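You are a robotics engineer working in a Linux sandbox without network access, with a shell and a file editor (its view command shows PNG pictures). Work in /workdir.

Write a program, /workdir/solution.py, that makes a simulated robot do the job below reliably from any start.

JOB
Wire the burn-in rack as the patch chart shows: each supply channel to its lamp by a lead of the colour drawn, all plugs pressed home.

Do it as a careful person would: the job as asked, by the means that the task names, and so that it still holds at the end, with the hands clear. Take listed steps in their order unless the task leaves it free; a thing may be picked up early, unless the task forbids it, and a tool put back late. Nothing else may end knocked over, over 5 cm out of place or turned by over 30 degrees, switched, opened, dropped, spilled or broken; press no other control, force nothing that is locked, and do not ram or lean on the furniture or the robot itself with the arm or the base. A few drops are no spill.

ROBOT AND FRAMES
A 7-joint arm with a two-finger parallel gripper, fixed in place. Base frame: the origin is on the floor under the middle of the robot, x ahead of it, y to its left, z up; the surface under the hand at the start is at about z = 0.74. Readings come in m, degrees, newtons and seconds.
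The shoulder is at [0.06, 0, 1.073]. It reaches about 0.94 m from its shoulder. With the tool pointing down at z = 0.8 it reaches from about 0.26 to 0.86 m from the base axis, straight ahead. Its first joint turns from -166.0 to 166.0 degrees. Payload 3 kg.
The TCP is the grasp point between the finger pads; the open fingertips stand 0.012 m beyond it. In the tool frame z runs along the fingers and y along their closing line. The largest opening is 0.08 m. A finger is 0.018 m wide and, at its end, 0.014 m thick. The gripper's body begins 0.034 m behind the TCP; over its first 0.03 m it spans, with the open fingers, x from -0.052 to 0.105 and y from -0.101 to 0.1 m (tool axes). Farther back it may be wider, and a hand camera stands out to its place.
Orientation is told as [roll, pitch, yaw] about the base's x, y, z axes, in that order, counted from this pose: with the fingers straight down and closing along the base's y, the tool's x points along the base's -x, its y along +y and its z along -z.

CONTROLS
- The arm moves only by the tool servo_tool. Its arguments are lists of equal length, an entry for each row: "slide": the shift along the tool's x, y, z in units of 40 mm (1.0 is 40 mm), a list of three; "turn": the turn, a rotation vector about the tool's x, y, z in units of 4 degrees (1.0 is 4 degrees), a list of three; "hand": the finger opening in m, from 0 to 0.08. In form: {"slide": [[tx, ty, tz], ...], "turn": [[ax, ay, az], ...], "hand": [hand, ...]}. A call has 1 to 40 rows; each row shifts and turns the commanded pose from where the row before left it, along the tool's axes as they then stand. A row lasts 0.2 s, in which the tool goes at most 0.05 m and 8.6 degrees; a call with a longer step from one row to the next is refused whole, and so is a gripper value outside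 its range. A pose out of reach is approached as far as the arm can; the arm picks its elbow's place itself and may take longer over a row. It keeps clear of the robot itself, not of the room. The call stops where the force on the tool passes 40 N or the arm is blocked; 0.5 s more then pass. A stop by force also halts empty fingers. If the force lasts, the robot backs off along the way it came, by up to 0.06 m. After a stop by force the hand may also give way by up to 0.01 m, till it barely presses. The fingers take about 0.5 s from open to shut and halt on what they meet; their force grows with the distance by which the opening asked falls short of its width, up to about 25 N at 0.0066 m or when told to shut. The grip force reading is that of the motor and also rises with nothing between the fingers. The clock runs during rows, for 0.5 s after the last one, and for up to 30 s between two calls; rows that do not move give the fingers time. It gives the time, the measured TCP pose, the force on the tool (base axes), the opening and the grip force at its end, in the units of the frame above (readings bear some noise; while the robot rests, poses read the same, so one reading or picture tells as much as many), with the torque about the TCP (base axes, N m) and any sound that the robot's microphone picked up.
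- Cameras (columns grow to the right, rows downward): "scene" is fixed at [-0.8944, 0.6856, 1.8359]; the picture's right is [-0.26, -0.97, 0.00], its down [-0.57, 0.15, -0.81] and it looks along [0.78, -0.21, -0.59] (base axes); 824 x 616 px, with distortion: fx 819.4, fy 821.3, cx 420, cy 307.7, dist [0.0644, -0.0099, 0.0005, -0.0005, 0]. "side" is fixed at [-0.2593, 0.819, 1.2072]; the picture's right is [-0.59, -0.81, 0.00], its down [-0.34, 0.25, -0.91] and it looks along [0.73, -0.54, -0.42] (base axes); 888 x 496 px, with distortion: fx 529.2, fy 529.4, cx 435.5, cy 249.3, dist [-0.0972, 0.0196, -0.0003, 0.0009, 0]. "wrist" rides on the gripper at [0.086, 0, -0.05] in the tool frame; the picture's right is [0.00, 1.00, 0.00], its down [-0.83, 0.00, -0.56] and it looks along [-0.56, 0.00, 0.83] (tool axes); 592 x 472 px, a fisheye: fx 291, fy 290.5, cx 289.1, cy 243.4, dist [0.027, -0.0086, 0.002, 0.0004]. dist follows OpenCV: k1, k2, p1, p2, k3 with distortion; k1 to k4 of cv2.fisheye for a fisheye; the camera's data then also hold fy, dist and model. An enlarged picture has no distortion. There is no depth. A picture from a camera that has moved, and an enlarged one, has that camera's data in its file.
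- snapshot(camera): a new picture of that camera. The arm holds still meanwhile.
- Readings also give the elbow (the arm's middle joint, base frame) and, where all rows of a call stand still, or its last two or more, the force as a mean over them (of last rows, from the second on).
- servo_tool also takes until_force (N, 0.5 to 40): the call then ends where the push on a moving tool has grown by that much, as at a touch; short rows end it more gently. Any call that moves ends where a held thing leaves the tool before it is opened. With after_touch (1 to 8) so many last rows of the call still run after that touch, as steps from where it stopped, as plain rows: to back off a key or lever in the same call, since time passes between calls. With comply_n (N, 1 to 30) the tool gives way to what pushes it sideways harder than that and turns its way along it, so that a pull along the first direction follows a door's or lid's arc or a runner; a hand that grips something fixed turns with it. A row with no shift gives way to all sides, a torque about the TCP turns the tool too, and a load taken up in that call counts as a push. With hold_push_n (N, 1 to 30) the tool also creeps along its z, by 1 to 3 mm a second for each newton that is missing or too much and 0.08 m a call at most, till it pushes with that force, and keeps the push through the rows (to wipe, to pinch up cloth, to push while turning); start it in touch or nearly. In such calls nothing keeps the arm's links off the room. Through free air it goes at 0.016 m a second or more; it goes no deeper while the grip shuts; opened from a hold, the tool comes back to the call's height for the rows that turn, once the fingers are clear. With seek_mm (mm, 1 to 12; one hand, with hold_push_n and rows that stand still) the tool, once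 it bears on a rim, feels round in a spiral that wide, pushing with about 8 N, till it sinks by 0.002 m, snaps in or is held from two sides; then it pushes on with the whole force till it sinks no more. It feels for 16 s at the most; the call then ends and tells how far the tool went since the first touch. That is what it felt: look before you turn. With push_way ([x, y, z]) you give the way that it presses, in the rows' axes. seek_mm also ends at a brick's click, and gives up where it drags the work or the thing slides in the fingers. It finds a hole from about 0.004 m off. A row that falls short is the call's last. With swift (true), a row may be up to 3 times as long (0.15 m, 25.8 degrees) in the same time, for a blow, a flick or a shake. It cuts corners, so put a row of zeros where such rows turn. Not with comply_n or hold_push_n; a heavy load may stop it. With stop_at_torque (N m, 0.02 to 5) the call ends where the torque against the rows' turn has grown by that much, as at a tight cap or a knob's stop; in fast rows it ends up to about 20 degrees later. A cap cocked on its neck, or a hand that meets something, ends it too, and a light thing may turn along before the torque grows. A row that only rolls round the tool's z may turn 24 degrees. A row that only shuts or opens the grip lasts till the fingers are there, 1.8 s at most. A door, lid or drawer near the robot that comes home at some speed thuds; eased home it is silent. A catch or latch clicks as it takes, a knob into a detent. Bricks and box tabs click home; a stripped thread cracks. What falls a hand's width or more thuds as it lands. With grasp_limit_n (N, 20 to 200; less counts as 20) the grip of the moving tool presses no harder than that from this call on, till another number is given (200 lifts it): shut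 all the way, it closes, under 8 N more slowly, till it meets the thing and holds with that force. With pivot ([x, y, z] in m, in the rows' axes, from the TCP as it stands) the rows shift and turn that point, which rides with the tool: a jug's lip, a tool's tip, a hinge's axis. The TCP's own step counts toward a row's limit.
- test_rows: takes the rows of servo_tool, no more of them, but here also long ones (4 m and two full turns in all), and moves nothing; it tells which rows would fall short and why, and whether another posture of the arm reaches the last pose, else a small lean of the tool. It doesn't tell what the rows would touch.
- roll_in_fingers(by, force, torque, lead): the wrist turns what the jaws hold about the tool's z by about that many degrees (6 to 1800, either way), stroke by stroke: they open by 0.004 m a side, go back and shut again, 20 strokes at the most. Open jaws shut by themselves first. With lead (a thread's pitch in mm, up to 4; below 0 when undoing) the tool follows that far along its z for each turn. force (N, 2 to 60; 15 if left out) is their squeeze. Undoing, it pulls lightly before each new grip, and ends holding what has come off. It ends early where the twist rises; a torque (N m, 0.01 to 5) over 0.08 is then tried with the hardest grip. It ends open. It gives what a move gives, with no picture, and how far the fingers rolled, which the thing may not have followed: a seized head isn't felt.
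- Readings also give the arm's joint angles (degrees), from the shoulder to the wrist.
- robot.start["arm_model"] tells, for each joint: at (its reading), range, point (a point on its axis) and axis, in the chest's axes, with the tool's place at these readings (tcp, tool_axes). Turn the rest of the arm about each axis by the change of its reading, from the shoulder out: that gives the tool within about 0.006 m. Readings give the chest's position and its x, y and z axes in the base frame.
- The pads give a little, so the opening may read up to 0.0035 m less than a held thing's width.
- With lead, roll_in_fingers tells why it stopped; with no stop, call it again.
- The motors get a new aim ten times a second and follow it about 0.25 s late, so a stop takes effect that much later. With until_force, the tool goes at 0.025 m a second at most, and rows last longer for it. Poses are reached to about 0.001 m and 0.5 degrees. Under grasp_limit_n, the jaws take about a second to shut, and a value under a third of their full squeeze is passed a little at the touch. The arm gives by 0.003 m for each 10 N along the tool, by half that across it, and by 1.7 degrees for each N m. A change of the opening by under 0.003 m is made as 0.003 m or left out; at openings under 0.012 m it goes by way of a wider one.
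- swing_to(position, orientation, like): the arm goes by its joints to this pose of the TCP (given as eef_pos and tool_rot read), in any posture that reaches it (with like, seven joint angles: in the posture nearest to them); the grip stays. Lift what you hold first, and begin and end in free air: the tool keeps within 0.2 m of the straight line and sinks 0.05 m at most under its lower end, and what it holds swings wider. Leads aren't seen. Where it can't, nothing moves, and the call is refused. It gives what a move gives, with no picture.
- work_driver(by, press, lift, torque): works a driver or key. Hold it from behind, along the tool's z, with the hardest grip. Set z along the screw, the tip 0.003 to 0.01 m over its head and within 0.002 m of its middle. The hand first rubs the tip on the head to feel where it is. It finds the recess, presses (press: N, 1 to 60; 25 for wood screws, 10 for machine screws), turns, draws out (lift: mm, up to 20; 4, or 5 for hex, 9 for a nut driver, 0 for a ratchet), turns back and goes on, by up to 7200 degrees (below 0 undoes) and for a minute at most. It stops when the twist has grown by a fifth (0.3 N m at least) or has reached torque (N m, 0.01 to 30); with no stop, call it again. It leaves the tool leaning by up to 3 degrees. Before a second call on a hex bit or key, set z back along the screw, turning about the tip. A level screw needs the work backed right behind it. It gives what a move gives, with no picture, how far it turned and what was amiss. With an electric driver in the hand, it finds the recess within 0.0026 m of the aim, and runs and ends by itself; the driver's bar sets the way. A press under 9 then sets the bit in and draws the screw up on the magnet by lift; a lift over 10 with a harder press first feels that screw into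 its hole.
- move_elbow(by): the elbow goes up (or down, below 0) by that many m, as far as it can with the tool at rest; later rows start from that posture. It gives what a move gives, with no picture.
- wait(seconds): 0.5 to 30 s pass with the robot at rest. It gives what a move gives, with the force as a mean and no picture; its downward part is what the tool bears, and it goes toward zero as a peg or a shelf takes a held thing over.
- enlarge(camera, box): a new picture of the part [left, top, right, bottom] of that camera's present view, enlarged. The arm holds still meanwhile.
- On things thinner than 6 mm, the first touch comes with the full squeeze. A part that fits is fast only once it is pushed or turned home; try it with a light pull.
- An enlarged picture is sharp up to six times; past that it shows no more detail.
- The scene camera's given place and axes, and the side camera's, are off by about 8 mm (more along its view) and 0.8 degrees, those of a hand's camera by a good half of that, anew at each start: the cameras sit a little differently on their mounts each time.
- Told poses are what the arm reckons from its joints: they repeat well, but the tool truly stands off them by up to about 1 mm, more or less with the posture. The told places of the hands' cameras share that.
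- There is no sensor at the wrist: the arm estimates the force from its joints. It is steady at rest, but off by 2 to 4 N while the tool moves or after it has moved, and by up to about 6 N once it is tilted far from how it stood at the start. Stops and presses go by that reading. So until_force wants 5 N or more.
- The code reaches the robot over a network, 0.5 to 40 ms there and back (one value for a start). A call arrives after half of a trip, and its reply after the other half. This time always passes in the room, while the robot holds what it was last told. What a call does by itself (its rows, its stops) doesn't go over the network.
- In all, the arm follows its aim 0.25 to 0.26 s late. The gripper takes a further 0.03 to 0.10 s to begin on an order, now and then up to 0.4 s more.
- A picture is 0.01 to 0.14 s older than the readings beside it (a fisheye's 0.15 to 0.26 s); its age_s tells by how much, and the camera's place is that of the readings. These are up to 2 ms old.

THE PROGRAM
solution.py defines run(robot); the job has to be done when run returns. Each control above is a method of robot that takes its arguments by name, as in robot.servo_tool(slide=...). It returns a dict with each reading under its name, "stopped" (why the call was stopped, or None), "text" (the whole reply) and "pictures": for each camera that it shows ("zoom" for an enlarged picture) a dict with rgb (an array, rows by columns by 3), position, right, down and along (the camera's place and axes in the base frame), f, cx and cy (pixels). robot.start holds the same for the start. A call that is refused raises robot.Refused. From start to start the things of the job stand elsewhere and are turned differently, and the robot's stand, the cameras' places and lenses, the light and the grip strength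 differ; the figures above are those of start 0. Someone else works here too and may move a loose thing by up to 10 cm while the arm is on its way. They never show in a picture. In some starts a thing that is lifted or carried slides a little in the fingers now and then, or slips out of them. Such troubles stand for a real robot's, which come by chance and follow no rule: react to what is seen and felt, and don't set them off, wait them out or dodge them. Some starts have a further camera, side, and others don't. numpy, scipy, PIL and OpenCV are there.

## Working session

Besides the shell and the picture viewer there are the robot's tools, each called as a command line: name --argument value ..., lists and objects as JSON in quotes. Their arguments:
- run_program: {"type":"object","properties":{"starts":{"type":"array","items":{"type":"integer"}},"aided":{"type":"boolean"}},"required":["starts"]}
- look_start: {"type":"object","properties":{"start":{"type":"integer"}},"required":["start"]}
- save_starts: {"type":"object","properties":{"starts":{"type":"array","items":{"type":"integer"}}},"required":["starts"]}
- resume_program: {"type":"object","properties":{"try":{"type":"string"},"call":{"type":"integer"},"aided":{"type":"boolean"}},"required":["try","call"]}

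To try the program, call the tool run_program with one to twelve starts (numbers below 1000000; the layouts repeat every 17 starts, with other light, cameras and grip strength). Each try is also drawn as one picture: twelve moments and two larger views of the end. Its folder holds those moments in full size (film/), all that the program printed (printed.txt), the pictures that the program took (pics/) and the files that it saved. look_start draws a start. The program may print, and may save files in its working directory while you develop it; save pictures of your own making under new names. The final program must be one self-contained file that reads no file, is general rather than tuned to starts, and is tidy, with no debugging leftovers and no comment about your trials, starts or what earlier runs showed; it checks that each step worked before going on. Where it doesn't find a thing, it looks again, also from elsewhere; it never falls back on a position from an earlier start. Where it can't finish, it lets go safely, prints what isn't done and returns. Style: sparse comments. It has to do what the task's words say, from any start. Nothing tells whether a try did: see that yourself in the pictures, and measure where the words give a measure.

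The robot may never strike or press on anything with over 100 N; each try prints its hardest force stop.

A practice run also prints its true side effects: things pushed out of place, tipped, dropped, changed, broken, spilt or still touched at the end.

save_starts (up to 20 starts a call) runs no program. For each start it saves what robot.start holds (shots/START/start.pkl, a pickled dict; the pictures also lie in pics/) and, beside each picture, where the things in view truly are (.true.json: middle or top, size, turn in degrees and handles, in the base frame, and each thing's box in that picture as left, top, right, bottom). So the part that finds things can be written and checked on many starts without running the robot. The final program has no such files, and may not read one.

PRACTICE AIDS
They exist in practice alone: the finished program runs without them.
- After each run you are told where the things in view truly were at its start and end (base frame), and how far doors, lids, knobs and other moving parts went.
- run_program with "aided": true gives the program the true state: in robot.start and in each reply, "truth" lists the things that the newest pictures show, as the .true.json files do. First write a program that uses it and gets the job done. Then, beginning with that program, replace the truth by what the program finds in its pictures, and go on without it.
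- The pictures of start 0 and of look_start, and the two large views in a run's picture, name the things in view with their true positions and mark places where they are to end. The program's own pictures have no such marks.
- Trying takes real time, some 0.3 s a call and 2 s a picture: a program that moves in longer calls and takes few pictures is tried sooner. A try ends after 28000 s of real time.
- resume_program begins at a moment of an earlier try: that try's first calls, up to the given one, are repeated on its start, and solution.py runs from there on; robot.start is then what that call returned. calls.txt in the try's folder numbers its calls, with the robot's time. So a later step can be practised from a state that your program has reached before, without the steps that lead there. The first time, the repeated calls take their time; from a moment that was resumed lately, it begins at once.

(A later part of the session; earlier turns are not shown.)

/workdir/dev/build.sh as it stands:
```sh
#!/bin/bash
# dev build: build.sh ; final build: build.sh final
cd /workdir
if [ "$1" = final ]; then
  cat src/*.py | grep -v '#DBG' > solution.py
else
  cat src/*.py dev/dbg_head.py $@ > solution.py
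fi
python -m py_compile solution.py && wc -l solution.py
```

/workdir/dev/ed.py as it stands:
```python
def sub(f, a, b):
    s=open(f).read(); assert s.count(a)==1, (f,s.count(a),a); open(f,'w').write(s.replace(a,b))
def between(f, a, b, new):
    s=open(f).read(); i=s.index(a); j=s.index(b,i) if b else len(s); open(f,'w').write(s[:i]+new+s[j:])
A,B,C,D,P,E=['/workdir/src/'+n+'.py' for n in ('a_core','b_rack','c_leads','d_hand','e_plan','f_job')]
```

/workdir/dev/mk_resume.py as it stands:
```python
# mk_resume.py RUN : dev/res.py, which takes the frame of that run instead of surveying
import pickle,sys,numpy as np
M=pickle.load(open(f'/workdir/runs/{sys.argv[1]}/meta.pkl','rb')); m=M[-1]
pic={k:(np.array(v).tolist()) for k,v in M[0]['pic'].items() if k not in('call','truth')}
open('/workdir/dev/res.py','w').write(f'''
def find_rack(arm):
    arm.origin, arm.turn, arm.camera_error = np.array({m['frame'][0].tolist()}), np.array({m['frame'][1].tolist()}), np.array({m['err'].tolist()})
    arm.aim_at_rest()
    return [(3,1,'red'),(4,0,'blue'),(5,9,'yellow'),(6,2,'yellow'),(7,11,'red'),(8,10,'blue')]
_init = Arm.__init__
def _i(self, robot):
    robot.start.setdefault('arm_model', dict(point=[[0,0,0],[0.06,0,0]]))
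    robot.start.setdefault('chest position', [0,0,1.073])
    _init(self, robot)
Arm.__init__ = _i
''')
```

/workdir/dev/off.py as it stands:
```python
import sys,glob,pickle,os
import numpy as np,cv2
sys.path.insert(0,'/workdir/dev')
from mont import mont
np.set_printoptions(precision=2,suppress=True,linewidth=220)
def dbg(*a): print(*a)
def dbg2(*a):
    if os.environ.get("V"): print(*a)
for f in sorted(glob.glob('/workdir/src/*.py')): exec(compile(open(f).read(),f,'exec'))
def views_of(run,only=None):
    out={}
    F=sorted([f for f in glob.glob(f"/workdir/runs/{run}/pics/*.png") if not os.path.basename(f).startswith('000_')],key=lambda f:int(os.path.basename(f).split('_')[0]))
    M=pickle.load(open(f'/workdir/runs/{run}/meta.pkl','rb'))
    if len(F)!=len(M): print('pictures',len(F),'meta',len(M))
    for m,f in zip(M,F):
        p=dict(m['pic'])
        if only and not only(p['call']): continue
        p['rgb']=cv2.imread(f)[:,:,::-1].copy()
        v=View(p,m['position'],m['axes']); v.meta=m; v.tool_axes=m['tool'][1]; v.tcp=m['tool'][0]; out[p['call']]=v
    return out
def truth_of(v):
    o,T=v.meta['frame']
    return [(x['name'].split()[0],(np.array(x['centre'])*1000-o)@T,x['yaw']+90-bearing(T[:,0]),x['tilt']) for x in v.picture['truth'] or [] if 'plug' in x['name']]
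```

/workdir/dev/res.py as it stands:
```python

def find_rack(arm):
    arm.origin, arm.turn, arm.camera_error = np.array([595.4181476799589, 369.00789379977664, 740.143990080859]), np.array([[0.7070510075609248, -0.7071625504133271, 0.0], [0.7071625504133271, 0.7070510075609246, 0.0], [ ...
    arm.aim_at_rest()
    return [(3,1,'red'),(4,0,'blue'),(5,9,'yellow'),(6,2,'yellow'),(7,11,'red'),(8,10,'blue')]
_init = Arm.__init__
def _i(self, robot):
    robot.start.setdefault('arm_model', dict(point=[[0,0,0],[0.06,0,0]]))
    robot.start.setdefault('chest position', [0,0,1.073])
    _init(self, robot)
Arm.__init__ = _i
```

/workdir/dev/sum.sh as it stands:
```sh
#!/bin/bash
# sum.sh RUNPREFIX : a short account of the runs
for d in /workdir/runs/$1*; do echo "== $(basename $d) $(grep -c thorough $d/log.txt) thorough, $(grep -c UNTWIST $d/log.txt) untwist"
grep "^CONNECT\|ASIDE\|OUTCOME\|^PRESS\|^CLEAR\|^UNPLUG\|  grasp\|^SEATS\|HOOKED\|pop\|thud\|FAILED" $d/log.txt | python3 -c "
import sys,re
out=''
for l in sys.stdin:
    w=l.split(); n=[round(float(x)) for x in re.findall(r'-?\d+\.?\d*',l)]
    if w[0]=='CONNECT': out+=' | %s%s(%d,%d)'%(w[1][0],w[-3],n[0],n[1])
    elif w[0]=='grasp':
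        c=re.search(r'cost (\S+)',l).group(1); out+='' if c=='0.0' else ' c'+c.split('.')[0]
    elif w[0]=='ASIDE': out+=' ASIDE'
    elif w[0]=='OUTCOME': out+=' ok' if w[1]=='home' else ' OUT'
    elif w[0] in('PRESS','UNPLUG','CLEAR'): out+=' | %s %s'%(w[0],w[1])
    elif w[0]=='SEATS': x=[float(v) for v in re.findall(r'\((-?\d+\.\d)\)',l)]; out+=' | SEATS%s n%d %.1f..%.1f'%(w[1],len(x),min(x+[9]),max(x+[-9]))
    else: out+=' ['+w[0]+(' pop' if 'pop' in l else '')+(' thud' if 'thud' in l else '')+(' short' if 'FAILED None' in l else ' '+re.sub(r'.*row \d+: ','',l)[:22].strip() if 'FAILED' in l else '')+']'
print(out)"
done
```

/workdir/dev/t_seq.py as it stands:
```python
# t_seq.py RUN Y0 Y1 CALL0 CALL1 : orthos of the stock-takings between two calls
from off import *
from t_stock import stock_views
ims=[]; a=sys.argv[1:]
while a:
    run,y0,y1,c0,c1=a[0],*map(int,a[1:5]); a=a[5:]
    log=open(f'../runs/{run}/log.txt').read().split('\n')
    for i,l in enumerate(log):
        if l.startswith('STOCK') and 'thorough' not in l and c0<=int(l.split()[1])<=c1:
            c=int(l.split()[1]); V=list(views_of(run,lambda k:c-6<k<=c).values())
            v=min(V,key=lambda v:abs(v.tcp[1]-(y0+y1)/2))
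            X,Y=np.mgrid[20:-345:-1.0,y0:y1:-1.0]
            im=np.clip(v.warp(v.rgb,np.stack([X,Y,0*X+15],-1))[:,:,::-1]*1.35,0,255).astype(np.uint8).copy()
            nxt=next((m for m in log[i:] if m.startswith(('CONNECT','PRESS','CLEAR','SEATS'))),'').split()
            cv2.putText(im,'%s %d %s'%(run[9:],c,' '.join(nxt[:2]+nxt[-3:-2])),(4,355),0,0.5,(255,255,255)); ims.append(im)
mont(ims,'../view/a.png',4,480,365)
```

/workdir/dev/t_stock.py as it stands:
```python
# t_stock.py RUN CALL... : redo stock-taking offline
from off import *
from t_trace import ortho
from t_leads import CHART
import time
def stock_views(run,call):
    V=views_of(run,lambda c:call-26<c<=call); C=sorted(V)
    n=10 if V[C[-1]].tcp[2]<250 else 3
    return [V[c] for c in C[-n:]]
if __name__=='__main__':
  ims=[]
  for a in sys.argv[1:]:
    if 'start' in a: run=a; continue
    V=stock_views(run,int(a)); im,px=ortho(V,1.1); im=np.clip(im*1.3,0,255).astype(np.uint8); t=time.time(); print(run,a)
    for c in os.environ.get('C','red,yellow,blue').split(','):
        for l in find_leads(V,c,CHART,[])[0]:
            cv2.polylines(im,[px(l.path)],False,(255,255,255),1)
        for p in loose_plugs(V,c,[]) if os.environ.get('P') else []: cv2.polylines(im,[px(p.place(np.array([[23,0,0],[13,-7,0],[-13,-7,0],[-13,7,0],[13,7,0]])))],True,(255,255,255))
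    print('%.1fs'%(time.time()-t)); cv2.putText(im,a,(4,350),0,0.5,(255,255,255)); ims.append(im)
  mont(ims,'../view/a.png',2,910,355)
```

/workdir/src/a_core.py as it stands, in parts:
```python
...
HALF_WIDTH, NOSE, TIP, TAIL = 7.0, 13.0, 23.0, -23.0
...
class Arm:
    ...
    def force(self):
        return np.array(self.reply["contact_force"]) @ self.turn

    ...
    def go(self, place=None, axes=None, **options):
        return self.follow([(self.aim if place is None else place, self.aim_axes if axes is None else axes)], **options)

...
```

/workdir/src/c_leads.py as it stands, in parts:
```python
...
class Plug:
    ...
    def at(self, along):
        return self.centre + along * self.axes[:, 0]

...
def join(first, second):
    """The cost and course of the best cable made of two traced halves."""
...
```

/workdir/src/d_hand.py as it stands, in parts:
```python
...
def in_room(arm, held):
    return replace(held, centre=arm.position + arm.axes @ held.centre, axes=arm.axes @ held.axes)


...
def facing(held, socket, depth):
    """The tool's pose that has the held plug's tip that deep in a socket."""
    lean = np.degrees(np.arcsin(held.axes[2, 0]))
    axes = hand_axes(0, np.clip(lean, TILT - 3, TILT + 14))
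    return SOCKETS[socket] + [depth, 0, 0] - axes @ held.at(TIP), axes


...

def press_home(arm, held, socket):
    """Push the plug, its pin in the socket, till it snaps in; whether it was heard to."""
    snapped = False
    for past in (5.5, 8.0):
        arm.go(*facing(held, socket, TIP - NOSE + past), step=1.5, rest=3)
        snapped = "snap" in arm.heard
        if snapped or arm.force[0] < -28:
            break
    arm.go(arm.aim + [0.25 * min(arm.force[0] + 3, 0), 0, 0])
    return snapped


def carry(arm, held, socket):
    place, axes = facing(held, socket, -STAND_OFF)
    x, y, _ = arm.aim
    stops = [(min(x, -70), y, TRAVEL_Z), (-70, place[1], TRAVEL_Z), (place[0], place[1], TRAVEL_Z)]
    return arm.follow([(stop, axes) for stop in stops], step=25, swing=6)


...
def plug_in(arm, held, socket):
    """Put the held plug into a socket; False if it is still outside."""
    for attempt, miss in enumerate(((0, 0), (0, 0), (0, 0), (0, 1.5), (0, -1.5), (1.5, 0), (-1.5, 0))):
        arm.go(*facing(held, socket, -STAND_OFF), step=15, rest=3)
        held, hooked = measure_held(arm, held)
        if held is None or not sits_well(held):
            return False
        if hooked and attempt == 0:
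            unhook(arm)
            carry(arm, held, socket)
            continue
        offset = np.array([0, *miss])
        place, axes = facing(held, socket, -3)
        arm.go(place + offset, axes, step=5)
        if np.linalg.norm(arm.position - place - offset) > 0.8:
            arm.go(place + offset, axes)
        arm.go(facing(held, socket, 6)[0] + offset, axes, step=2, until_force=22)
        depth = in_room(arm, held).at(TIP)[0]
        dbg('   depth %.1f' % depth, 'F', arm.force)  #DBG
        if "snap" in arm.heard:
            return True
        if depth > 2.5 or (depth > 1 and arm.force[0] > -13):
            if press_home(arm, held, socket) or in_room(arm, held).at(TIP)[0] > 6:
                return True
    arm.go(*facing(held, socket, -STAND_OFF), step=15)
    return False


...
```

View /workdir/view/a.png

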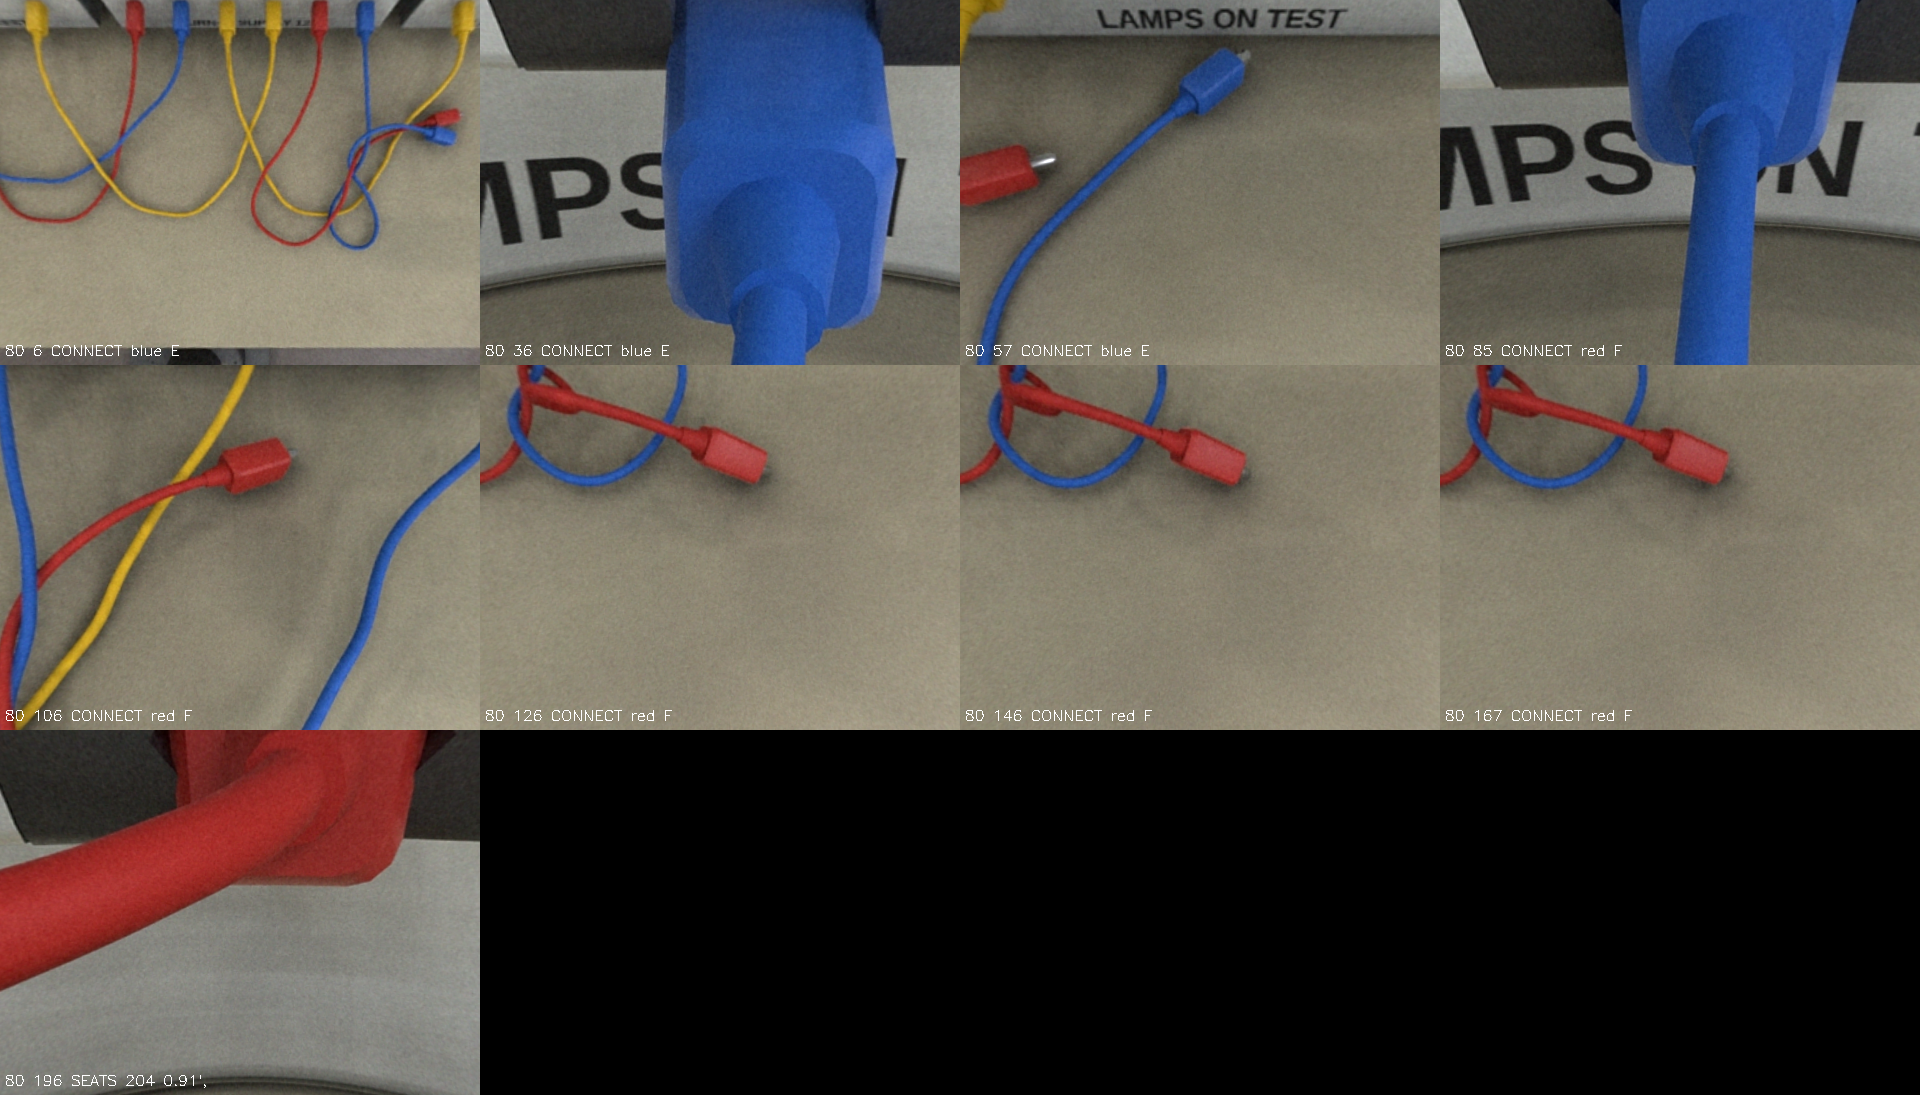

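```bash
cd /workdir && ls runs/014_start80/pics | head -4; sed -n '8,36p' runs/014_start80/log.txt | cut -c1-170; grep -n "#9[4-9] \|#10[0-2] \|#11[4-9] \|#12[01] \|inspect" runs/014_start80/log.txt | cut -c1-170
```

```text
363_wrist.json
363_wrist.png
365_wrist.json
365_wrist.png
  ORDER 32 Ec10d19 Fc3
CONNECT blue [-113.91 -194.41    9.43] E try 1
  #7 t=574/815 to [ -28.9 -194.4  160. ] err [-0.2 -0.1 -0.6] yaw -0 F [-0. -2.  2.] gap 26.2 J 20 34 -3 94 2 51 -28  
  #9 t=576/818 to [ -78.9 -264.4  140. ] err [-0.5  0.4 -0.5] yaw -0 F [ 0. -1. -1.] gap 26.2 J 14 35 -3 96 3 48 -36  
  #11 t=578/822 to [ -78.9 -124.4  140. ] err [ 0.2  0.5 -0.4] yaw -0 F [ 2. -3.  0.] gap 26.2 J 23 25 -1 114 1 40 -23  
  #13 t=580/825 to [-113.9 -194.4   80. ] err [-0.1 -0.   0.6] yaw -0 F [-0. -4.  1.] gap 26.2 J 15 30 -1 117 7 26 -37  
  inspect 14 [-114.35 -193.59   10.33] yaw -102 pitch -16 [0.87, 0.83, 0.88, 0.79] 
  grasp [-113.78 -190.77   23.46] slide [-11.2  -54.87   0.  ] cost 33.5 clutter 2575
  #15 t=586/835 to [-124.6 -244.    72. ] err [0.1 0.2 0.1] yaw -101 F [-1. -2.  0.] gap 26.2 J 33 38 -24 108 22 37 52  
  #16 t=589/840 to [-125.  -245.6   23.5] err [-0.2  0.  -0.8] yaw -101 F [ 0. -1.  1.] gap 26.2 J 32 44 -22 106 26 33 50  
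  #17 t=592/851 to [-113.8 -190.8   23.5] err [ 0.5  0.1 -0.3] yaw -101 F [-0. -1. -0.] gap 26.2 J 38 42 -22 111 26 31 54  
  #18 t=594/857 to [-113.5 -190.7   23.3] err [-0.2 -0.   0.2] yaw -102 F [ 0. -2. -1.] gap 12.8 J 38 42 -22 111 26 30 55  
  over pin False [0. 0. 0.]
  #19 t=596/868 to [-125.  -245.6   72. ] err [-0.   1.1 -0.3] yaw -102 F [ 1. -2. -1.] gap 12.8 J 34 38 -25 108 23 37 52  
  #20 t=602/888 to [ -43.4 -280.    72. ] err [0.1 0.5 0.2] yaw -0 F [0. 0. 1.] gap 12.8 J 1 44 9 98 10 23 -46  
  #21 t=604/894 to [ -43.4 -280.    53.9] err [-0.   0.8 -0.2] yaw -0 F [-1. -1.  2.] gap 12.8 J 1 46 9 97 10 21 -46  
   held [-2.37 -0.   13.33] -> [-2.39 -0.01 14.68] pitch 0.0 -> -1.5 [0.34, 0.5, 0.2, 0.38, 0.24, 0.0, 0.0, 0.0, 0.27, 0.0, 0.48, 0.48, 0.4, 0.42, 0.46, 0.0, 0.0, 0.0, 0.
  #23 t=606/903 to [ -33.2 -280.    55. ] err [ 0.   0.2 -0.6] yaw -0 F [-2. -2.  2.] gap 12.8 J 1 47 10 96 10 21 -46  
  #24 t=608/911 to [ -24.2 -280.    55. ] err [-0.1 -0.1 -0.2] yaw -0 F [-3. -1.  1.] gap 12.8 J 2 48 10 93 10 22 -46  
   depth 5.9 F [-2.55 -0.57  1.2 ]
  #25 t=610/920 to [ -14.7 -280.    55. ] err [-0.  -0.1  0.8] yaw -0 F [-1. -1.  1.] gap 12.8 J 3 49 10 91 10 23 -45  
  #26 t=612/924 to [ -12.2 -280.    55. ] err [-1.  -0.5 -0.6] yaw -0 F [-5. -1.  3.] gap 12.8 J 3 50 9 91 10 23 -45  
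  #27 t=613/926 to [ -12.6 -280.    55. ] err [-0.6 -0.5 -0.6] yaw -0 F [-5. -1.  3.] gap 12.8 J 3 50 9 91 10 23 -45  
  OUTCOME home
  #28 t=614/929 to [ -12.6 -280.    55. ] err [-0.1  0.2 -0.5] yaw -0 F [-1. -1.  1.] gap 25.8 J 3 50 10 91 10 22 -45  
  #29 t=616/930 to [ -19.1 -279.8   82. ] err [ 0.  -0.1 -0.3] yaw -0 F [ 0. -2. -1.] gap 25.8 J 2 46 10 94 10 24 -45  
  #30 t=617/931 to [ -70.  -279.9  150. ] err [-0.8  0.1  0.6] yaw -0 F [-1. -1.  2.] gap 25.8 J 7 35 2 96 2 44 -37  
  #31 t=619/933 to [-115. -220.  270.] err [-0.9 -0.9  0.8] yaw -0 F [ 1. -1. -0.] gap 25.8 J 14 23 0 92 -7 76 -27  
  #33 t=621/938 to [-115.    0.  270.] err [0.1 0.1 0.6] yaw -0 F [-0. -1. -1.] gap 25.8 J 25 10 7 112 -4 72 -9  
14:  inspect 14 [-114.35 -193.59   10.33] yaw -102 pitch -16 [0.87, 0.83, 0.88, 0.79] 
48:  inspect 44 [ -32.15 -276.21    7.8 ] yaw -46 pitch 1 [0.87, 0.92, 0.78, 0.86] 
71:  inspect 65 [-101.97 -272.28    7.64] yaw -19 pitch 1 [0.82, 0.89, 0.9, 0.9] 
103:  inspect 93 [ -72.9  -195.02    9.99] yaw -60 pitch -13 [0.86, 0.89, 0.88, 0.89] 
106:  #94 t=740/1176 to [ -97.9 -151.2   72. ] err [ 0.8 -0.1  0.2] yaw -31 F [ 0. -2.  1.] gap 26.2 J 14 32 4 114 -4 33 6  
107:  #95 t=743/1179 to [ -97.9 -151.2   23.7] err [ 0.1 -0.1  0.3] yaw -31 F [-1. -0.  2.] gap 26.2 J 14 38 3 113 -4 28 7  
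108:  #96 t=744/1186 to [ -97.8 -151.3   23.9] err [-0.   0.   0.2] yaw -31 F [-1. -0.  2.] gap 2.7 J 14 38 3 113 -4 28 7  
109:  #97 t=753/1221 to [-180.4 -285.2   25.7] err [0.8 0.  0.6] yaw 30 F [-1.  2.  0.] gap 2.4 J -10 40 13 111 -17 30 -59  
110:  #98 t=754/1227 to [-180.  -285.2   26. ] err [0.6 0.1 0. ] yaw 30 F [-1.  2.  0.] gap 26.4 J -10 40 13 111 -17 30 -59  
111:  #99 t=756/1234 to [-179.3 -285.1   82. ] err [-0.4  0.3 -0.3] yaw 30 F [-1. -1.  1.] gap 26.4 J -12 33 16 113 -15 35 -60  
112:  #100 t=757/1241 to [-179.6 -284.8  150. ] err [ 0.5  0.4 -0.9] yaw -0 F [ 0. -0. -1.] gap 26.5 J -11 23 15 116 -4 36 -39  
113:  #101 t=759/1248 to [-115. -220.  270.] err [-0.5 -0.2  0.1] yaw -0 F [-0.  1. -1.] gap 26.4 J 1 24 14 92 -13 77 -24 thud 
126:  inspect 114 [-195.78 -286.91   14.51] yaw -83 pitch -35 [0.86, 0.87, 0.86, 0.77] 
128:  #115 t=785/1294 to [-196.3 -282.8   72. ] err [-0.4 -0.5  0.1] yaw -83 F [-2. -2.  0.] gap 26.4 J 10 31 -7 117 4 30 38  
129:  #116 t=788/1297 to [-196.1 -284.5   25.2] err [ 0.  -0.3 -0.2] yaw -83 F [ 1. -0.  1.] gap 26.4 J 9 37 -6 115 5 25 37  
130:  #117 t=789/1300 to [-196.1 -284.6   25.1] err [ 0.  -0.2 -0.1] yaw -84 F [ 0. -0.  1.] gap 18.5 J 9 37 -6 115 5 25 38  
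131:  #118 t=791/1302 to [-196.1 -284.7   25.1] err [ 0.  -0.1 -0. ] yaw -84 F [ 0. -0.  1.] gap 25.7 J 9 37 -6 115 5 25 38  
132:  #119 t=792/1304 to [-196.1 -283.2   82. ] err [0.2 0.7 0.6] yaw -84 F [-1. -3.  1.] gap 25.7 J 10 30 -7 117 4 31 39  
133:  #120 t=795/1307 to [-195.8 -282.5  150. ] err [-0.4  0.1 -0.3] yaw 0 F [-0. -1.  1.] gap 25.7 J -9 21 11 120 -1 34 -42  
134:  #121 t=797/1309 to [-115. -220.  270.] err [-0.9 -0.2 -0.4] yaw 0 F [ 1. -2. -0.] gap 25.7 J 4 24 11 93 -12 76 -25  
147:  inspect 134 [-195.34 -286.95   14.59] yaw -84 pitch -36 [0.85, 0.93, 0.87, 0.89] 
168:  inspect 154 [-195.29 -286.95   15.17] yaw -82 pitch -37 [0.89, 0.93, 0.89, 0.92] 
191:  inspect 175 [-198.17 -182.63   12.27] yaw -59 pitch -24 [0.82, 0.9, 0.86, 0.81] 
```

```bash
cd /workdir && python - <<'E'
import glob,re
for f in sorted(glob.glob('runs/00[7-9]*/log.txt')+glob.glob('runs/01*/log.txt')):
    L=open(f).read().split('\n'); 
    for i,l in enumerate(L):
        if 'OUTCOME home' in l:
            j=max(k for k in range(i) if L[k].startswith('   held'))
            if not any('snap' in x for x in L[j:i]):
                sock=[x for x in L[:i] if x.startswith(('CONNECT','UNPLUG'))][-1].split()[-3]
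                nxt=' '.join(x for x in L[i:i+16] if x.startswith(('   red','   yel','   blu')))
                print(f[5:16],sock,re.findall(r'\[([\d., ]+)',L[j])[-1][:20],[re.search(r'F \[\s*(-?\d+)',x).group(1) for x in L[j+1:i] if x.startswith('  #')],re.findall("'"+sock+r"[+-][\d.]+",nxt))
E
```

```text
011_start67 5 0.66, 0.72, 0.7, 0.5 ['-2', '-12', '-29', '-8'] ["'5-4.7"]
014_start80 E 0.34, 0.5, 0.2, 0.38 ['-2', '-3', '-1', '-5', '-5'] []
```

```bash
cd /workdir/dev && python - <<'E'
from ed import *
between(D,'def press_home','def carry','''def press_home(arm, held, socket):
    """Push the plug till it snaps in or sits firmly; False if its pin was not in the socket."""
    for past in (5.5, 8.0):
        arm.go(*facing(held, socket, TIP - NOSE + past), step=1.5, rest=3)
        snapped, push = "snap" in arm.heard, -arm.force[0]
        if snapped or push > 28:
            break
    arm.go(arm.aim - [0.25 * max(push - 3, 0), 0, 0])
    return snapped or (push > 15 and in_room(arm, held).at(TIP)[0] > 6)


''')
sub(D,'''        if "snap" in arm.heard:
            return True
        if depth > 2.5 or (depth > 1 and arm.force[0] > -13):
            if press_home(arm, held, socket) or in_room(arm, held).at(TIP)[0] > 6:
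                return True
''','''        entered = depth > 2.5 or (depth > 1 and arm.force[0] > -13)
        if "snap" in arm.heard or (entered and press_home(arm, held, socket)):
            return True
''')
sub('/workdir/dev/off.py',"    if len(F)!=len(M): print('pictures',len(F),'meta',len(M))\n","    if len(F)!=len(M): F=F[len(F)-len(M):]\n")
E
python mk_resume.py 013_start85 && ./build.sh dev/res.py
```

```text
1533 solution.py
```

resume_program --try "013_start85" --call 302

```text
start 85: the program ran to its end; ended at 764 s after 120 calls; force stops 0; side effects: none; picture: runs/015_start85/film.png
truly, at the start (base frame, m): red patch lead middle [0.155, 0.42, 0.745]; red plug middle [0.148, 0.552, 0.747], turned -9.0 degrees; red plug middle [0.205, 0.532, 0.747], turned -9.0 degrees; blue patch lead middle [0.214, 0.389, 0.743]; blue plug middle [0.282, 0.497, 0.747], turned -44.0 degrees; blue plug middle [0.325, 0.453, 0.747], turned -46.0 degrees; yellow patch lead middle [0.349, 0.291, 0.744]; yellow plug middle [0.386, 0.415, 0.747], turned -31.0 degrees; yellow plug middle [0.438, 0.381, 0.747], turned -30.0 degrees; yellow patch lead middle [0.412, 0.244, 0.744]; yellow plug middle [0.491, 0.344, 0.747], turned -50.0 degrees; yellow plug middle [0.528, 0.295, 0.747], turned -54.0 degrees; red patch lead middle [0.5, 0.126, 0.744]; red plug middle [0.567, 0.238, 0.747], turned -44.0 degrees; red plug middle [0.603, 0.193, 0.747], turned -46.0 degrees; blue patch lead middle [0.598, 0.093, 0.744]
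truly, at the end (base frame, m): red patch lead middle [0.3, 0.479, 0.76]; red plug middle [0.317, 0.628, 0.782], turned -45.0 degrees; red plug middle [0.441, 0.505, 0.782], turned -45.0 degrees; blue patch lead middle [0.295, 0.514, 0.76]; blue plug middle [0.257, 0.689, 0.782], turned -45.0 degrees; blue plug middle [0.471, 0.475, 0.782], turned -45.0 degrees; yellow patch lead middle [0.377, 0.408, 0.759]; yellow plug middle [0.377, 0.568, 0.782], turned -45.0 degrees; yellow plug middle [0.53, 0.416, 0.782], turned -45.0 degrees; yellow patch lead middle [0.5, 0.285, 0.76]; yellow plug middle [0.5, 0.445, 0.782], turned -45.0 degrees; yellow plug middle [0.653, 0.293, 0.782], turned -45.0 degrees; red patch lead middle [0.596, 0.21, 0.766]; red plug middle [0.56, 0.386, 0.782], turned -45.0 degrees; red plug middle [0.773, 0.172, 0.782], turned -45.0 degrees; blue patch lead middle [0.569, 0.211, 0.759]
steps 4 time 764.3 undone 0
```

```bash
cd /workdir/dev; ./sum.sh 015; grep "ASIDE\|FAILED\|  grasp" ../runs/015_start85/log.txt | cut -c1-220; python t_seq.py 015_start85 240 -240 0 60;  python mk_resume.py 011_start67 && ./build.sh dev/res.py; grep -n "^STOCK" ../runs/011_start67/log.txt | sed -n 10,14p
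```

```text
== 015_start85 0 thorough, 0 untwist
 | y3(-47,-23) c110 ASIDE | y3(-138,6) c8 ok | r1(-161,291) c7 ok | rB(-185,346) ok | SEATS120 n12 -0.3..0.4
  grasp [-48.29 -22.06  22.82] slide [0. 0. 0.] cost 110.9 clutter 4150
  ASIDE [-133.3     1.3     3.73] yaw 33 slide [0. 0. 0.] cost 17.8 18.5 to [-260.    -81.57   13.7 ]
  grasp [-140.06    5.28   16.86] slide [23.98 14.46  0.  ] cost 8.0 clutter 840
  grasp [-163.02  289.88   16.19] slide [0. 0. 0.] cost 7.5 clutter 1311
  grasp [-186.3   343.56   16.  ] slide [0. 0. 0.] cost 0.0 clutter 310
1533 solution.py
293:STOCK 288
324:STOCK 317
357:STOCK 348
379:STOCK 369
402:STOCK 391
```

View /workdir/view/a.png

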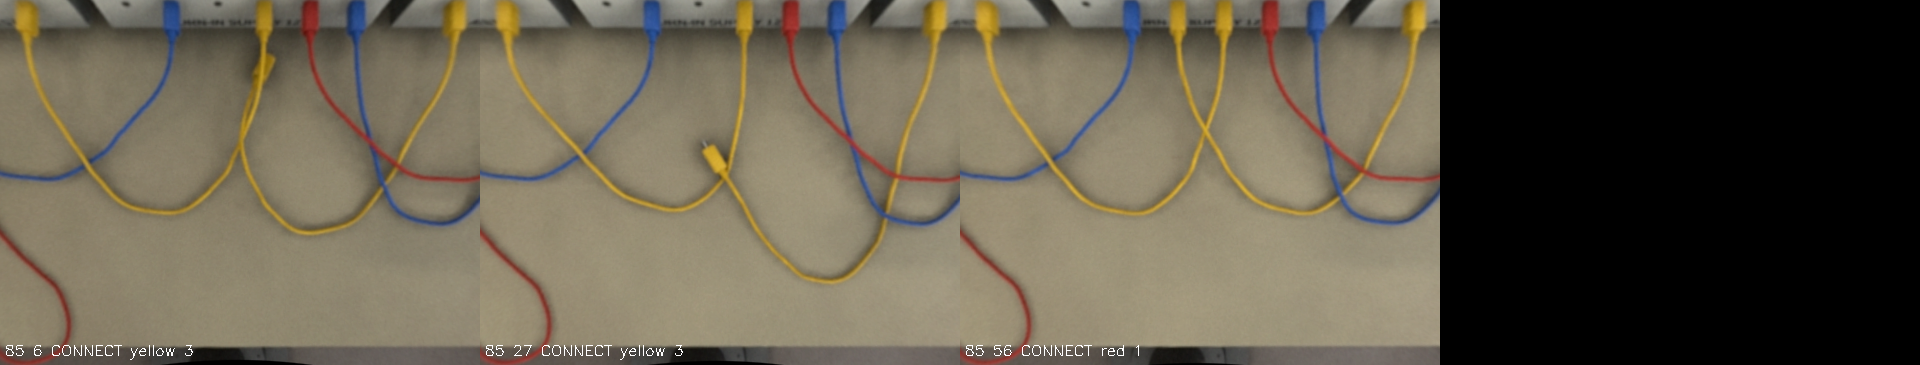

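resume_program --try "011_start67" --call 348

```text
start 67: the program ran to its end; ended at 1001 s after 219 calls; force stops 1, the hardest at 40 N; side effects: none; picture: runs/016_start67/film.png
truly, at the start (base frame, m): red patch lead middle [0.246, 0.55, 0.743]; red plug middle [0.292, 0.67, 0.747], turned -35.0 degrees; red plug middle [0.342, 0.634, 0.747], turned -35.0 degrees; blue patch lead middle [0.337, 0.452, 0.743]; blue plug middle [0.371, 0.576, 0.747], turned -29.0 degrees; blue plug middle [0.425, 0.545, 0.747], turned -29.0 degrees; yellow patch lead middle [0.348, 0.335, 0.743]; yellow plug middle [0.429, 0.433, 0.747], turned -54.0 degrees; yellow plug middle [0.466, 0.383, 0.747], turned -54.0 degrees; yellow patch lead middle [0.48, 0.256, 0.744]; yellow plug middle [0.53, 0.373, 0.747], turned -37.0 degrees; yellow plug middle [0.58, 0.336, 0.747], turned -37.0 degrees; red patch lead middle [0.535, 0.191, 0.744]; red plug middle [0.628, 0.279, 0.747], turned -61.0 degrees; red plug middle [0.658, 0.224, 0.747], turned -61.0 degrees; blue patch lead middle [0.704, 0.083, 0.743]
truly, at the end (base frame, m): red patch lead middle [0.332, 0.519, 0.757]; red plug middle [0.353, 0.664, 0.782], turned -45.0 degrees; red plug middle [0.476, 0.54, 0.782], turned -45.0 degrees; blue patch lead middle [0.33, 0.548, 0.763]; blue plug middle [0.293, 0.724, 0.782], turned -45.0 degrees; blue plug middle [0.506, 0.51, 0.782], turned -45.0 degrees; yellow patch lead middle [0.41, 0.445, 0.759]; yellow plug middle [0.413, 0.604, 0.782], turned -45.0 degrees; yellow plug middle [0.565, 0.451, 0.782], turned -45.0 degrees; yellow patch lead middle [0.537, 0.32, 0.758]; yellow plug middle [0.536, 0.481, 0.782], turned -45.0 degrees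; yellow plug middle [0.688, 0.328, 0.781], turned -45.0 degrees; red patch lead middle [0.634, 0.247, 0.764]; red plug middle [0.595, 0.421, 0.782], turned -45.0 degrees; red plug middle [0.809, 0.208, 0.782], turned -46.0 degrees; blue patch lead middle [0.61, 0.241, 0.759]
steps 7 time 1000.6 undone 0
```

```bash
cd /workdir/dev; ./sum.sh 016; grep "ASIDE\|FAILED\|  grasp\|pop\|held\|depth" ../runs/016_start67/log.txt | cut -c1-220; python t_seq.py 016_start67 30 -450 0 260
```

```text
== 016_start67 0 thorough, 0 untwist
 | r5(-53,-210) c56 ASIDE [#19 the force on the tool] | r5(-70,-235) cinf ASIDE [#40 the force on the tool] | r5(-67,-237) cinf ASIDE | r5(-59,-239) cinf ASIDE [#82 the force on the tool] | r5(-60,-233) cinf ASIDE [#101 the force on the tool] | r5(-51,-232) cinf ASIDE [#123 the force on the tool] | r5(-190,-218) c3 ok | SEATS171 n12 -0.3..1.5 | PRESS D | SEATS195 n12 -0.4..1.1 | PRESS 6 | SEATS219 n12 -0.2..0.9
  grasp [ -56.29 -208.66   20.29] slide [-44.35 -28.65  11.1 ] cost 56.4 clutter 2452
  ASIDE [-54.67  34.34  18.06] yaw 112 slide [-23.49  58.46   0.  ] cost 24.6 51.8 to [-154.12 -190.81   27.04]
  #19 t=628/770 to [-154.1 -190.8   29. ] err [40.8 12.5 13.1] yaw 112 F [ 2. -0.  1.] gap 3.4 J 5 38 19 112 -23 32 -115  FAILED stopped in row 7: the force on the tool changed by as much as was asked; the commanded pose
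  grasp [ -71.6  -232.67   20.74] slide [0. 0. 0.] cost inf clutter 2729
  ASIDE [-118.31   56.83    4.3 ] yaw 48 slide [0. 0. 0.] cost 35.3 68.8 to [-260.   -338.23   13.7 ]
  #40 t=670/826 to [-260.  -338.2   15.7] err [ 68.8 149.9  13.6] yaw 48 F [ 2.  2. -0.] gap 3.4 J 7 31 12 127 -17 22 -57  FAILED stopped in row 8: the force on the tool changed by as much as was asked; the commanded pos
  grasp [ -68.77 -234.27   21.09] slide [0. 0. 0.] cost inf clutter 2714
  ASIDE [-19.47  28.81  20.21] yaw -22 slide [12.96 -5.3   0.  ] cost 44.2 78.6 to [-134.72 -328.05   29.91]
  grasp [ -60.84 -236.6    18.56] slide [0. 0. 0.] cost inf clutter 2616
  ASIDE [-109.     65.36    5.8 ] yaw 25 slide [0. 0. 0.] cost 23.0 92.8 to [-260.   -233.54   13.7 ]
  #82 t=749/941 to [-260.  -233.5   15.7] err [87.9 56.4 13.7] yaw 25 F [ 3.  2. -1.] gap 3.4 J 7 33 15 124 -20 24 -31  FAILED stopped in row 7: the force on the tool changed by as much as was asked; the commanded pose n
  grasp [ -61.62 -230.48   20.03] slide [0. 0. 0.] cost inf clutter 2549
  ASIDE [-119.63  -52.89    5.68] yaw -47 slide [0. 0. 0.] cost 58.5 104.4 to [-140.   -326.13   13.7 ]
  #101 t=786/989 to [-179.3 -286.1   13.7] err [ 1.3 -0.4  3.6] yaw -47 F [-1. -0.  3.] gap 26.2 J 8 38 5 115 -7 26 21  FAILED stopped in row 13: the force on the tool changed by as much as was asked; the commanded pose 
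  grasp [ -52.85 -229.62   19.8 ] slide [0. 0. 0.] cost inf clutter 2355
  ASIDE [-133.02   25.82    4.8 ] yaw 38 slide [0. 0. 0.] cost 24.2 81.8 to [-260.  -265.7   13.7]
  #123 t=830/1058 to [-183.6 -205.7   13.7] err [0.5 0.4 3.4] yaw 37 F [1. 2. 2.] gap 25.5 J -3 37 21 122 -30 25 -40  FAILED stopped in row 13: the force on the tool changed by as much as was asked; the commanded pose no
  grasp [-191.8  -220.7    19.39] slide [0. 0. 0.] cost 3.3 clutter 707
   held [ 0.24  0.   12.73] -> [ 0.06  0.64 12.08] pitch 0.1 -> -0.2 [0.87]  
   depth 3.9 F [-7.07 -1.28  3.5 ]
```

View /workdir/view/a.png

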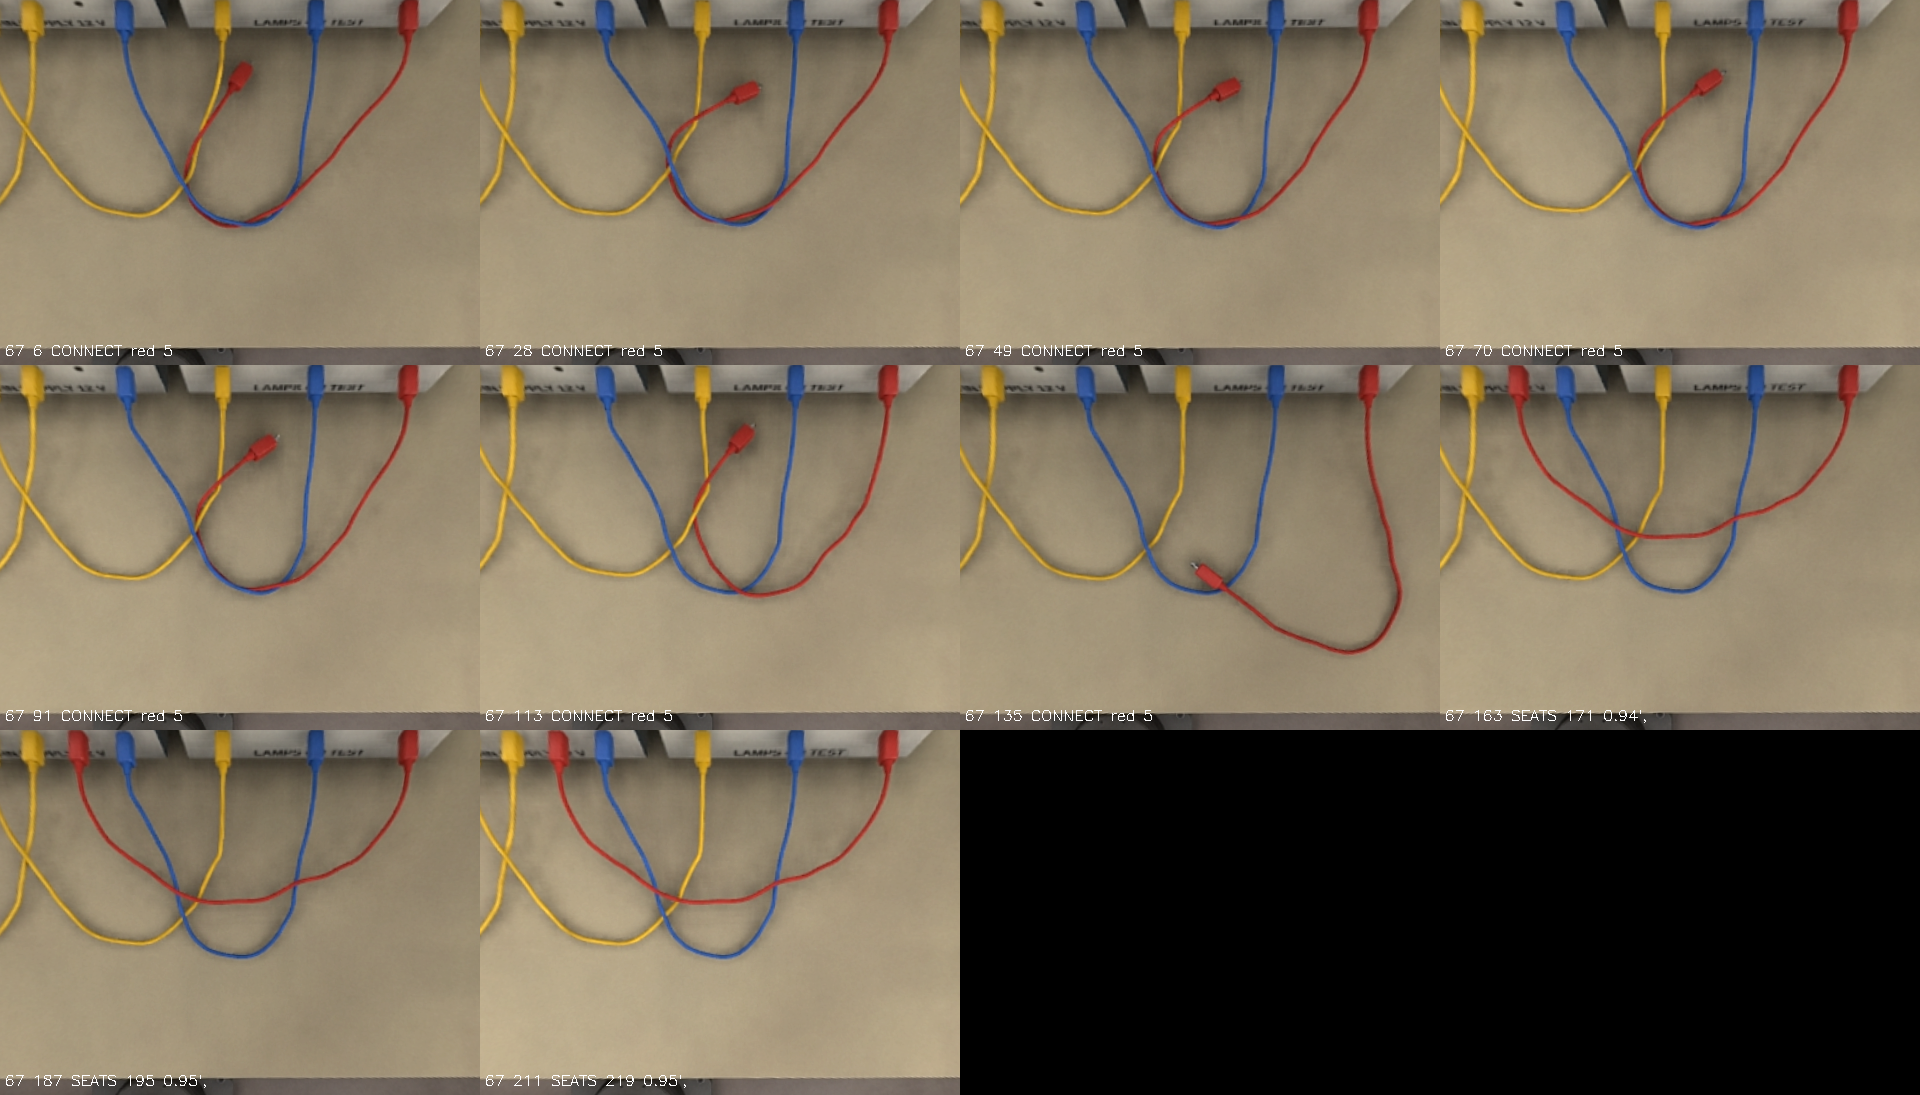

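```bash
cd /workdir && grep -n "^SEATS" runs/016_start67/log.txt | cut -c1-300; grep -A12 "^PRESS" runs/016_start67/log.txt | cut -c1-130; awk '/^  #/{match($0,/F \[[^]]*\]/); f=substr($0,RSTART+3,RLENGTH-4); split(f,a," "); if (a[1]^2+a[2]^2+a[3]^2>400) print}' runs/016_start67/log.txt | cut -c1-150
```

```text
186:SEATS 171 ['1+0.4(0.0) 0.92', '2+0.7(-0.2) 0.95', '3+0.7(-0.1) 0.92', '4+0.5(0.2) 0.92', '5+0.7(-0.0) 0.95', '6-0.8(1.5) 0.92', 'A+0.2(0.0) 0.89', 'B+0.4(-0.1) 0.92', 'C+0.4(-0.0) 0.92', 'D-0.2(1.0) 0.90', 'E+1.1(-0.2) 0.94', 'F+1.3(-0.3) 0.93']
210:SEATS 195 ['1+0.4(0.2) 0.92', '2+0.6(-0.1) 0.95', '3+0.6(-0.0) 0.92', '4+0.8(-0.1) 0.92', '5+1.1(-0.4) 0.95', '6-0.4(1.1) 0.92', 'A+0.2(0.0) 0.90', 'B+0.5(-0.2) 0.92', 'C+0.4(-0.0) 0.91', 'D+0.0(0.8) 0.92', 'E+1.0(0.0) 0.95', 'F+1.1(-0.1) 0.93']
234:SEATS 219 ['1+0.5(0.1) 0.92', '2+0.7(-0.1) 0.95', '3+0.7(-0.1) 0.92', '4+0.4(0.2) 0.92', '5+0.7(-0.0) 0.96', '6+0.9(-0.2) 0.92', 'A+0.2(0.1) 0.89', 'B+0.5(-0.0) 0.93', 'C+0.5(-0.0) 0.91', 'D-0.2(0.9) 0.91', 'E+0.8(0.0) 0.95', 'F+0.9(-0.1) 0.92']
PRESS D [ -13.22 -194.84   42.08]
  #172 t=922/1212 to [ -58.2 -195.   111. ] err [-0.   0.6  0.3] yaw -0 F [ 1. -0.  1.] gap 26.2 J 1 35 24 110 -20 24 -7  
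  #173 t=923/1213 to [ -23.5 -195.    72. ] err [ 0.2 -0.1  0.2] yaw -0 F [-0. -1.  1.] gap 26.2 J 6 44 21 101 -21 24 -5  
  #174 t=925/1214 to [ -18.2 -195.    51. ] err [ 0.4 -0.2  0.3] yaw -0 F [ 0. -1.  0.] gap 26.2 J 7 47 20 98 -22 23 -5  
  #175 t=927/1216 to [ -18.  -195.1   51.1] err [ 0.2 -0.1  0.1] yaw -0 F [ 0. -1.  0.] gap 13.3 J 7 47 20 98 -22 23 -5  
  #176 t=929/1218 to [ -12.1 -195.    51.3] err [-5.3 -0.3  0.1] yaw 0 F [-18.   1.   5.] gap 13.3 J 7 47 20 98 -22 24 -5  
  #177 t=930/1221 to [  -9.6 -195.    51.3] err [-7.8 -0.5  0.4] yaw -0 F [-25.   2.   7.] gap 13.3 J 7 48 20 98 -22 25 -5  
  #178 t=931/1222 to [ -15.1 -195.    51.3] err [-2.3 -0.4  0.3] yaw -0 F [-7. -1.  2.] gap 13.3 J 7 47 19 98 -22 24 -5  
  #179 t=933/1224 to [ -15.1 -195.    51.3] err [-2.4 -0.3  0.3] yaw -0 F [-0. -1.  0.] gap 26.2 J 7 47 19 98 -22 24 -5  
  #180 t=934/1225 to [ -22.5 -195.3   82. ] err [ 1.8 -0.  -0.2] yaw -0 F [ 1. -2.  1.] gap 26.2 J 6 43 21 100 -21 26 -5  
  #181 t=935/1225 to [ -70.  -195.3  150. ] err [ 0.9  0.  -0.7] yaw 0 F [-0. -1. -0.] gap 26.2 J 2 31 25 107 -17 39 -8  
  #182 t=937/1226 to [-115. -220.  270.] err [ 0.2  0.4 -0.3] yaw 0 F [-0. -1. -2.] gap 26.2 J 3 26 24 91 -15 79 -12  
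  #184 t=939/1229 to [-115.    0.  270.] err [ 0.8  0.5 -0.2] yaw 0 F [ 0. -1. -1.] gap 26.2 J 15 19 31 103 -9 75 5  
--
PRESS 6 [ -13.37 -105.36   42.09]
  #196 t=963/1262 to [ -58.4 -105.   111. ] err [-0.3 -0.2 -0. ] yaw 0 F [ 3.  0. -2.] gap 26.2 J 5 33 26 115 -27 22 6  
  #197 t=964/1263 to [ -23.6 -105.    72. ] err [ 0.5  0.3 -0.4] yaw 0 F [-1. -0.  2.] gap 26.2 J 10 42 23 106 -29 22 8  
  #198 t=966/1264 to [ -18.4 -105.    51. ] err [0.3 0.5 0.2] yaw 0 F [ 1. -1.  2.] gap 26.2 J 12 45 21 104 -30 21 8  
  #199 t=968/1266 to [ -18.2 -104.8   51.1] err [ 0.1 -0.3  0.2] yaw -0 F [ 1. -3.  2.] gap 13.3 J 12 45 21 104 -30 21 8  
  #200 t=969/1268 to [ -12.2 -105.    51.3] err [-4.1 -0.4  0.1] yaw -0 F [-13.  -2.   5.] gap 13.3 J 12 45 21 103 -30 22 8  
  #201 t=971/1270 to [  -9.7 -105.    51.3] err [-6.5 -0.5  0.1] yaw -0 F [-21.  -1.   7.] gap 13.3 J 12 45 21 103 -30 22 8  
  #202 t=972/1271 to [ -14.2 -105.    51.3] err [-2.2 -0.5  0. ] yaw -0 F [-6. -2.  3.] gap 13.3 J 12 45 21 103 -30 22 8  
  #203 t=974/1273 to [ -14.2 -105.    51.3] err [-2.2 -0.5  0.1] yaw -0 F [ 1. -1.  1.] gap 26.2 J 12 45 21 103 -30 22 8  
  #204 t=975/1273 to [ -21.4 -105.4   82. ] err [ 1.6  0.7 -0.7] yaw 0 F [1. 0. 0.] gap 26.2 J 10 41 23 106 -28 23 7  
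  #205 t=976/1274 to [ -70.  -104.8  150. ] err [ 0.7  0.5 -0. ] yaw -0 F [ 1. -0.  1.] gap 26.2 J 4 29 30 112 -21 38 2  
  #206 t=978/1275 to [-115. -220.  270.] err [0.3 0.7 0.4] yaw -0 F [-1.  0.  0.] gap 26.2 J 0 27 28 91 -17 79 -11  
  #208 t=980/1278 to [-115.    0.  270.] err [ 0.7 -0.   0.1] yaw -0 F [ 2. -1.  0.] gap 26.2 J 11 20 35 102 -11 76 6  
  #177 t=930/1221 to [  -9.6 -195.    51.3] err [-7.8 -0.5  0.4] yaw -0 F [-25.   2.   7.] gap 13.3 J 7 48 20 98 -22 25 -5  
  #201 t=971/1270 to [  -9.7 -105.    51.3] err [-6.5 -0.5  0.1] yaw -0 F [-21.  -1.   7.] gap 13.3 J 12 45 21 103 -30 22 8  
```

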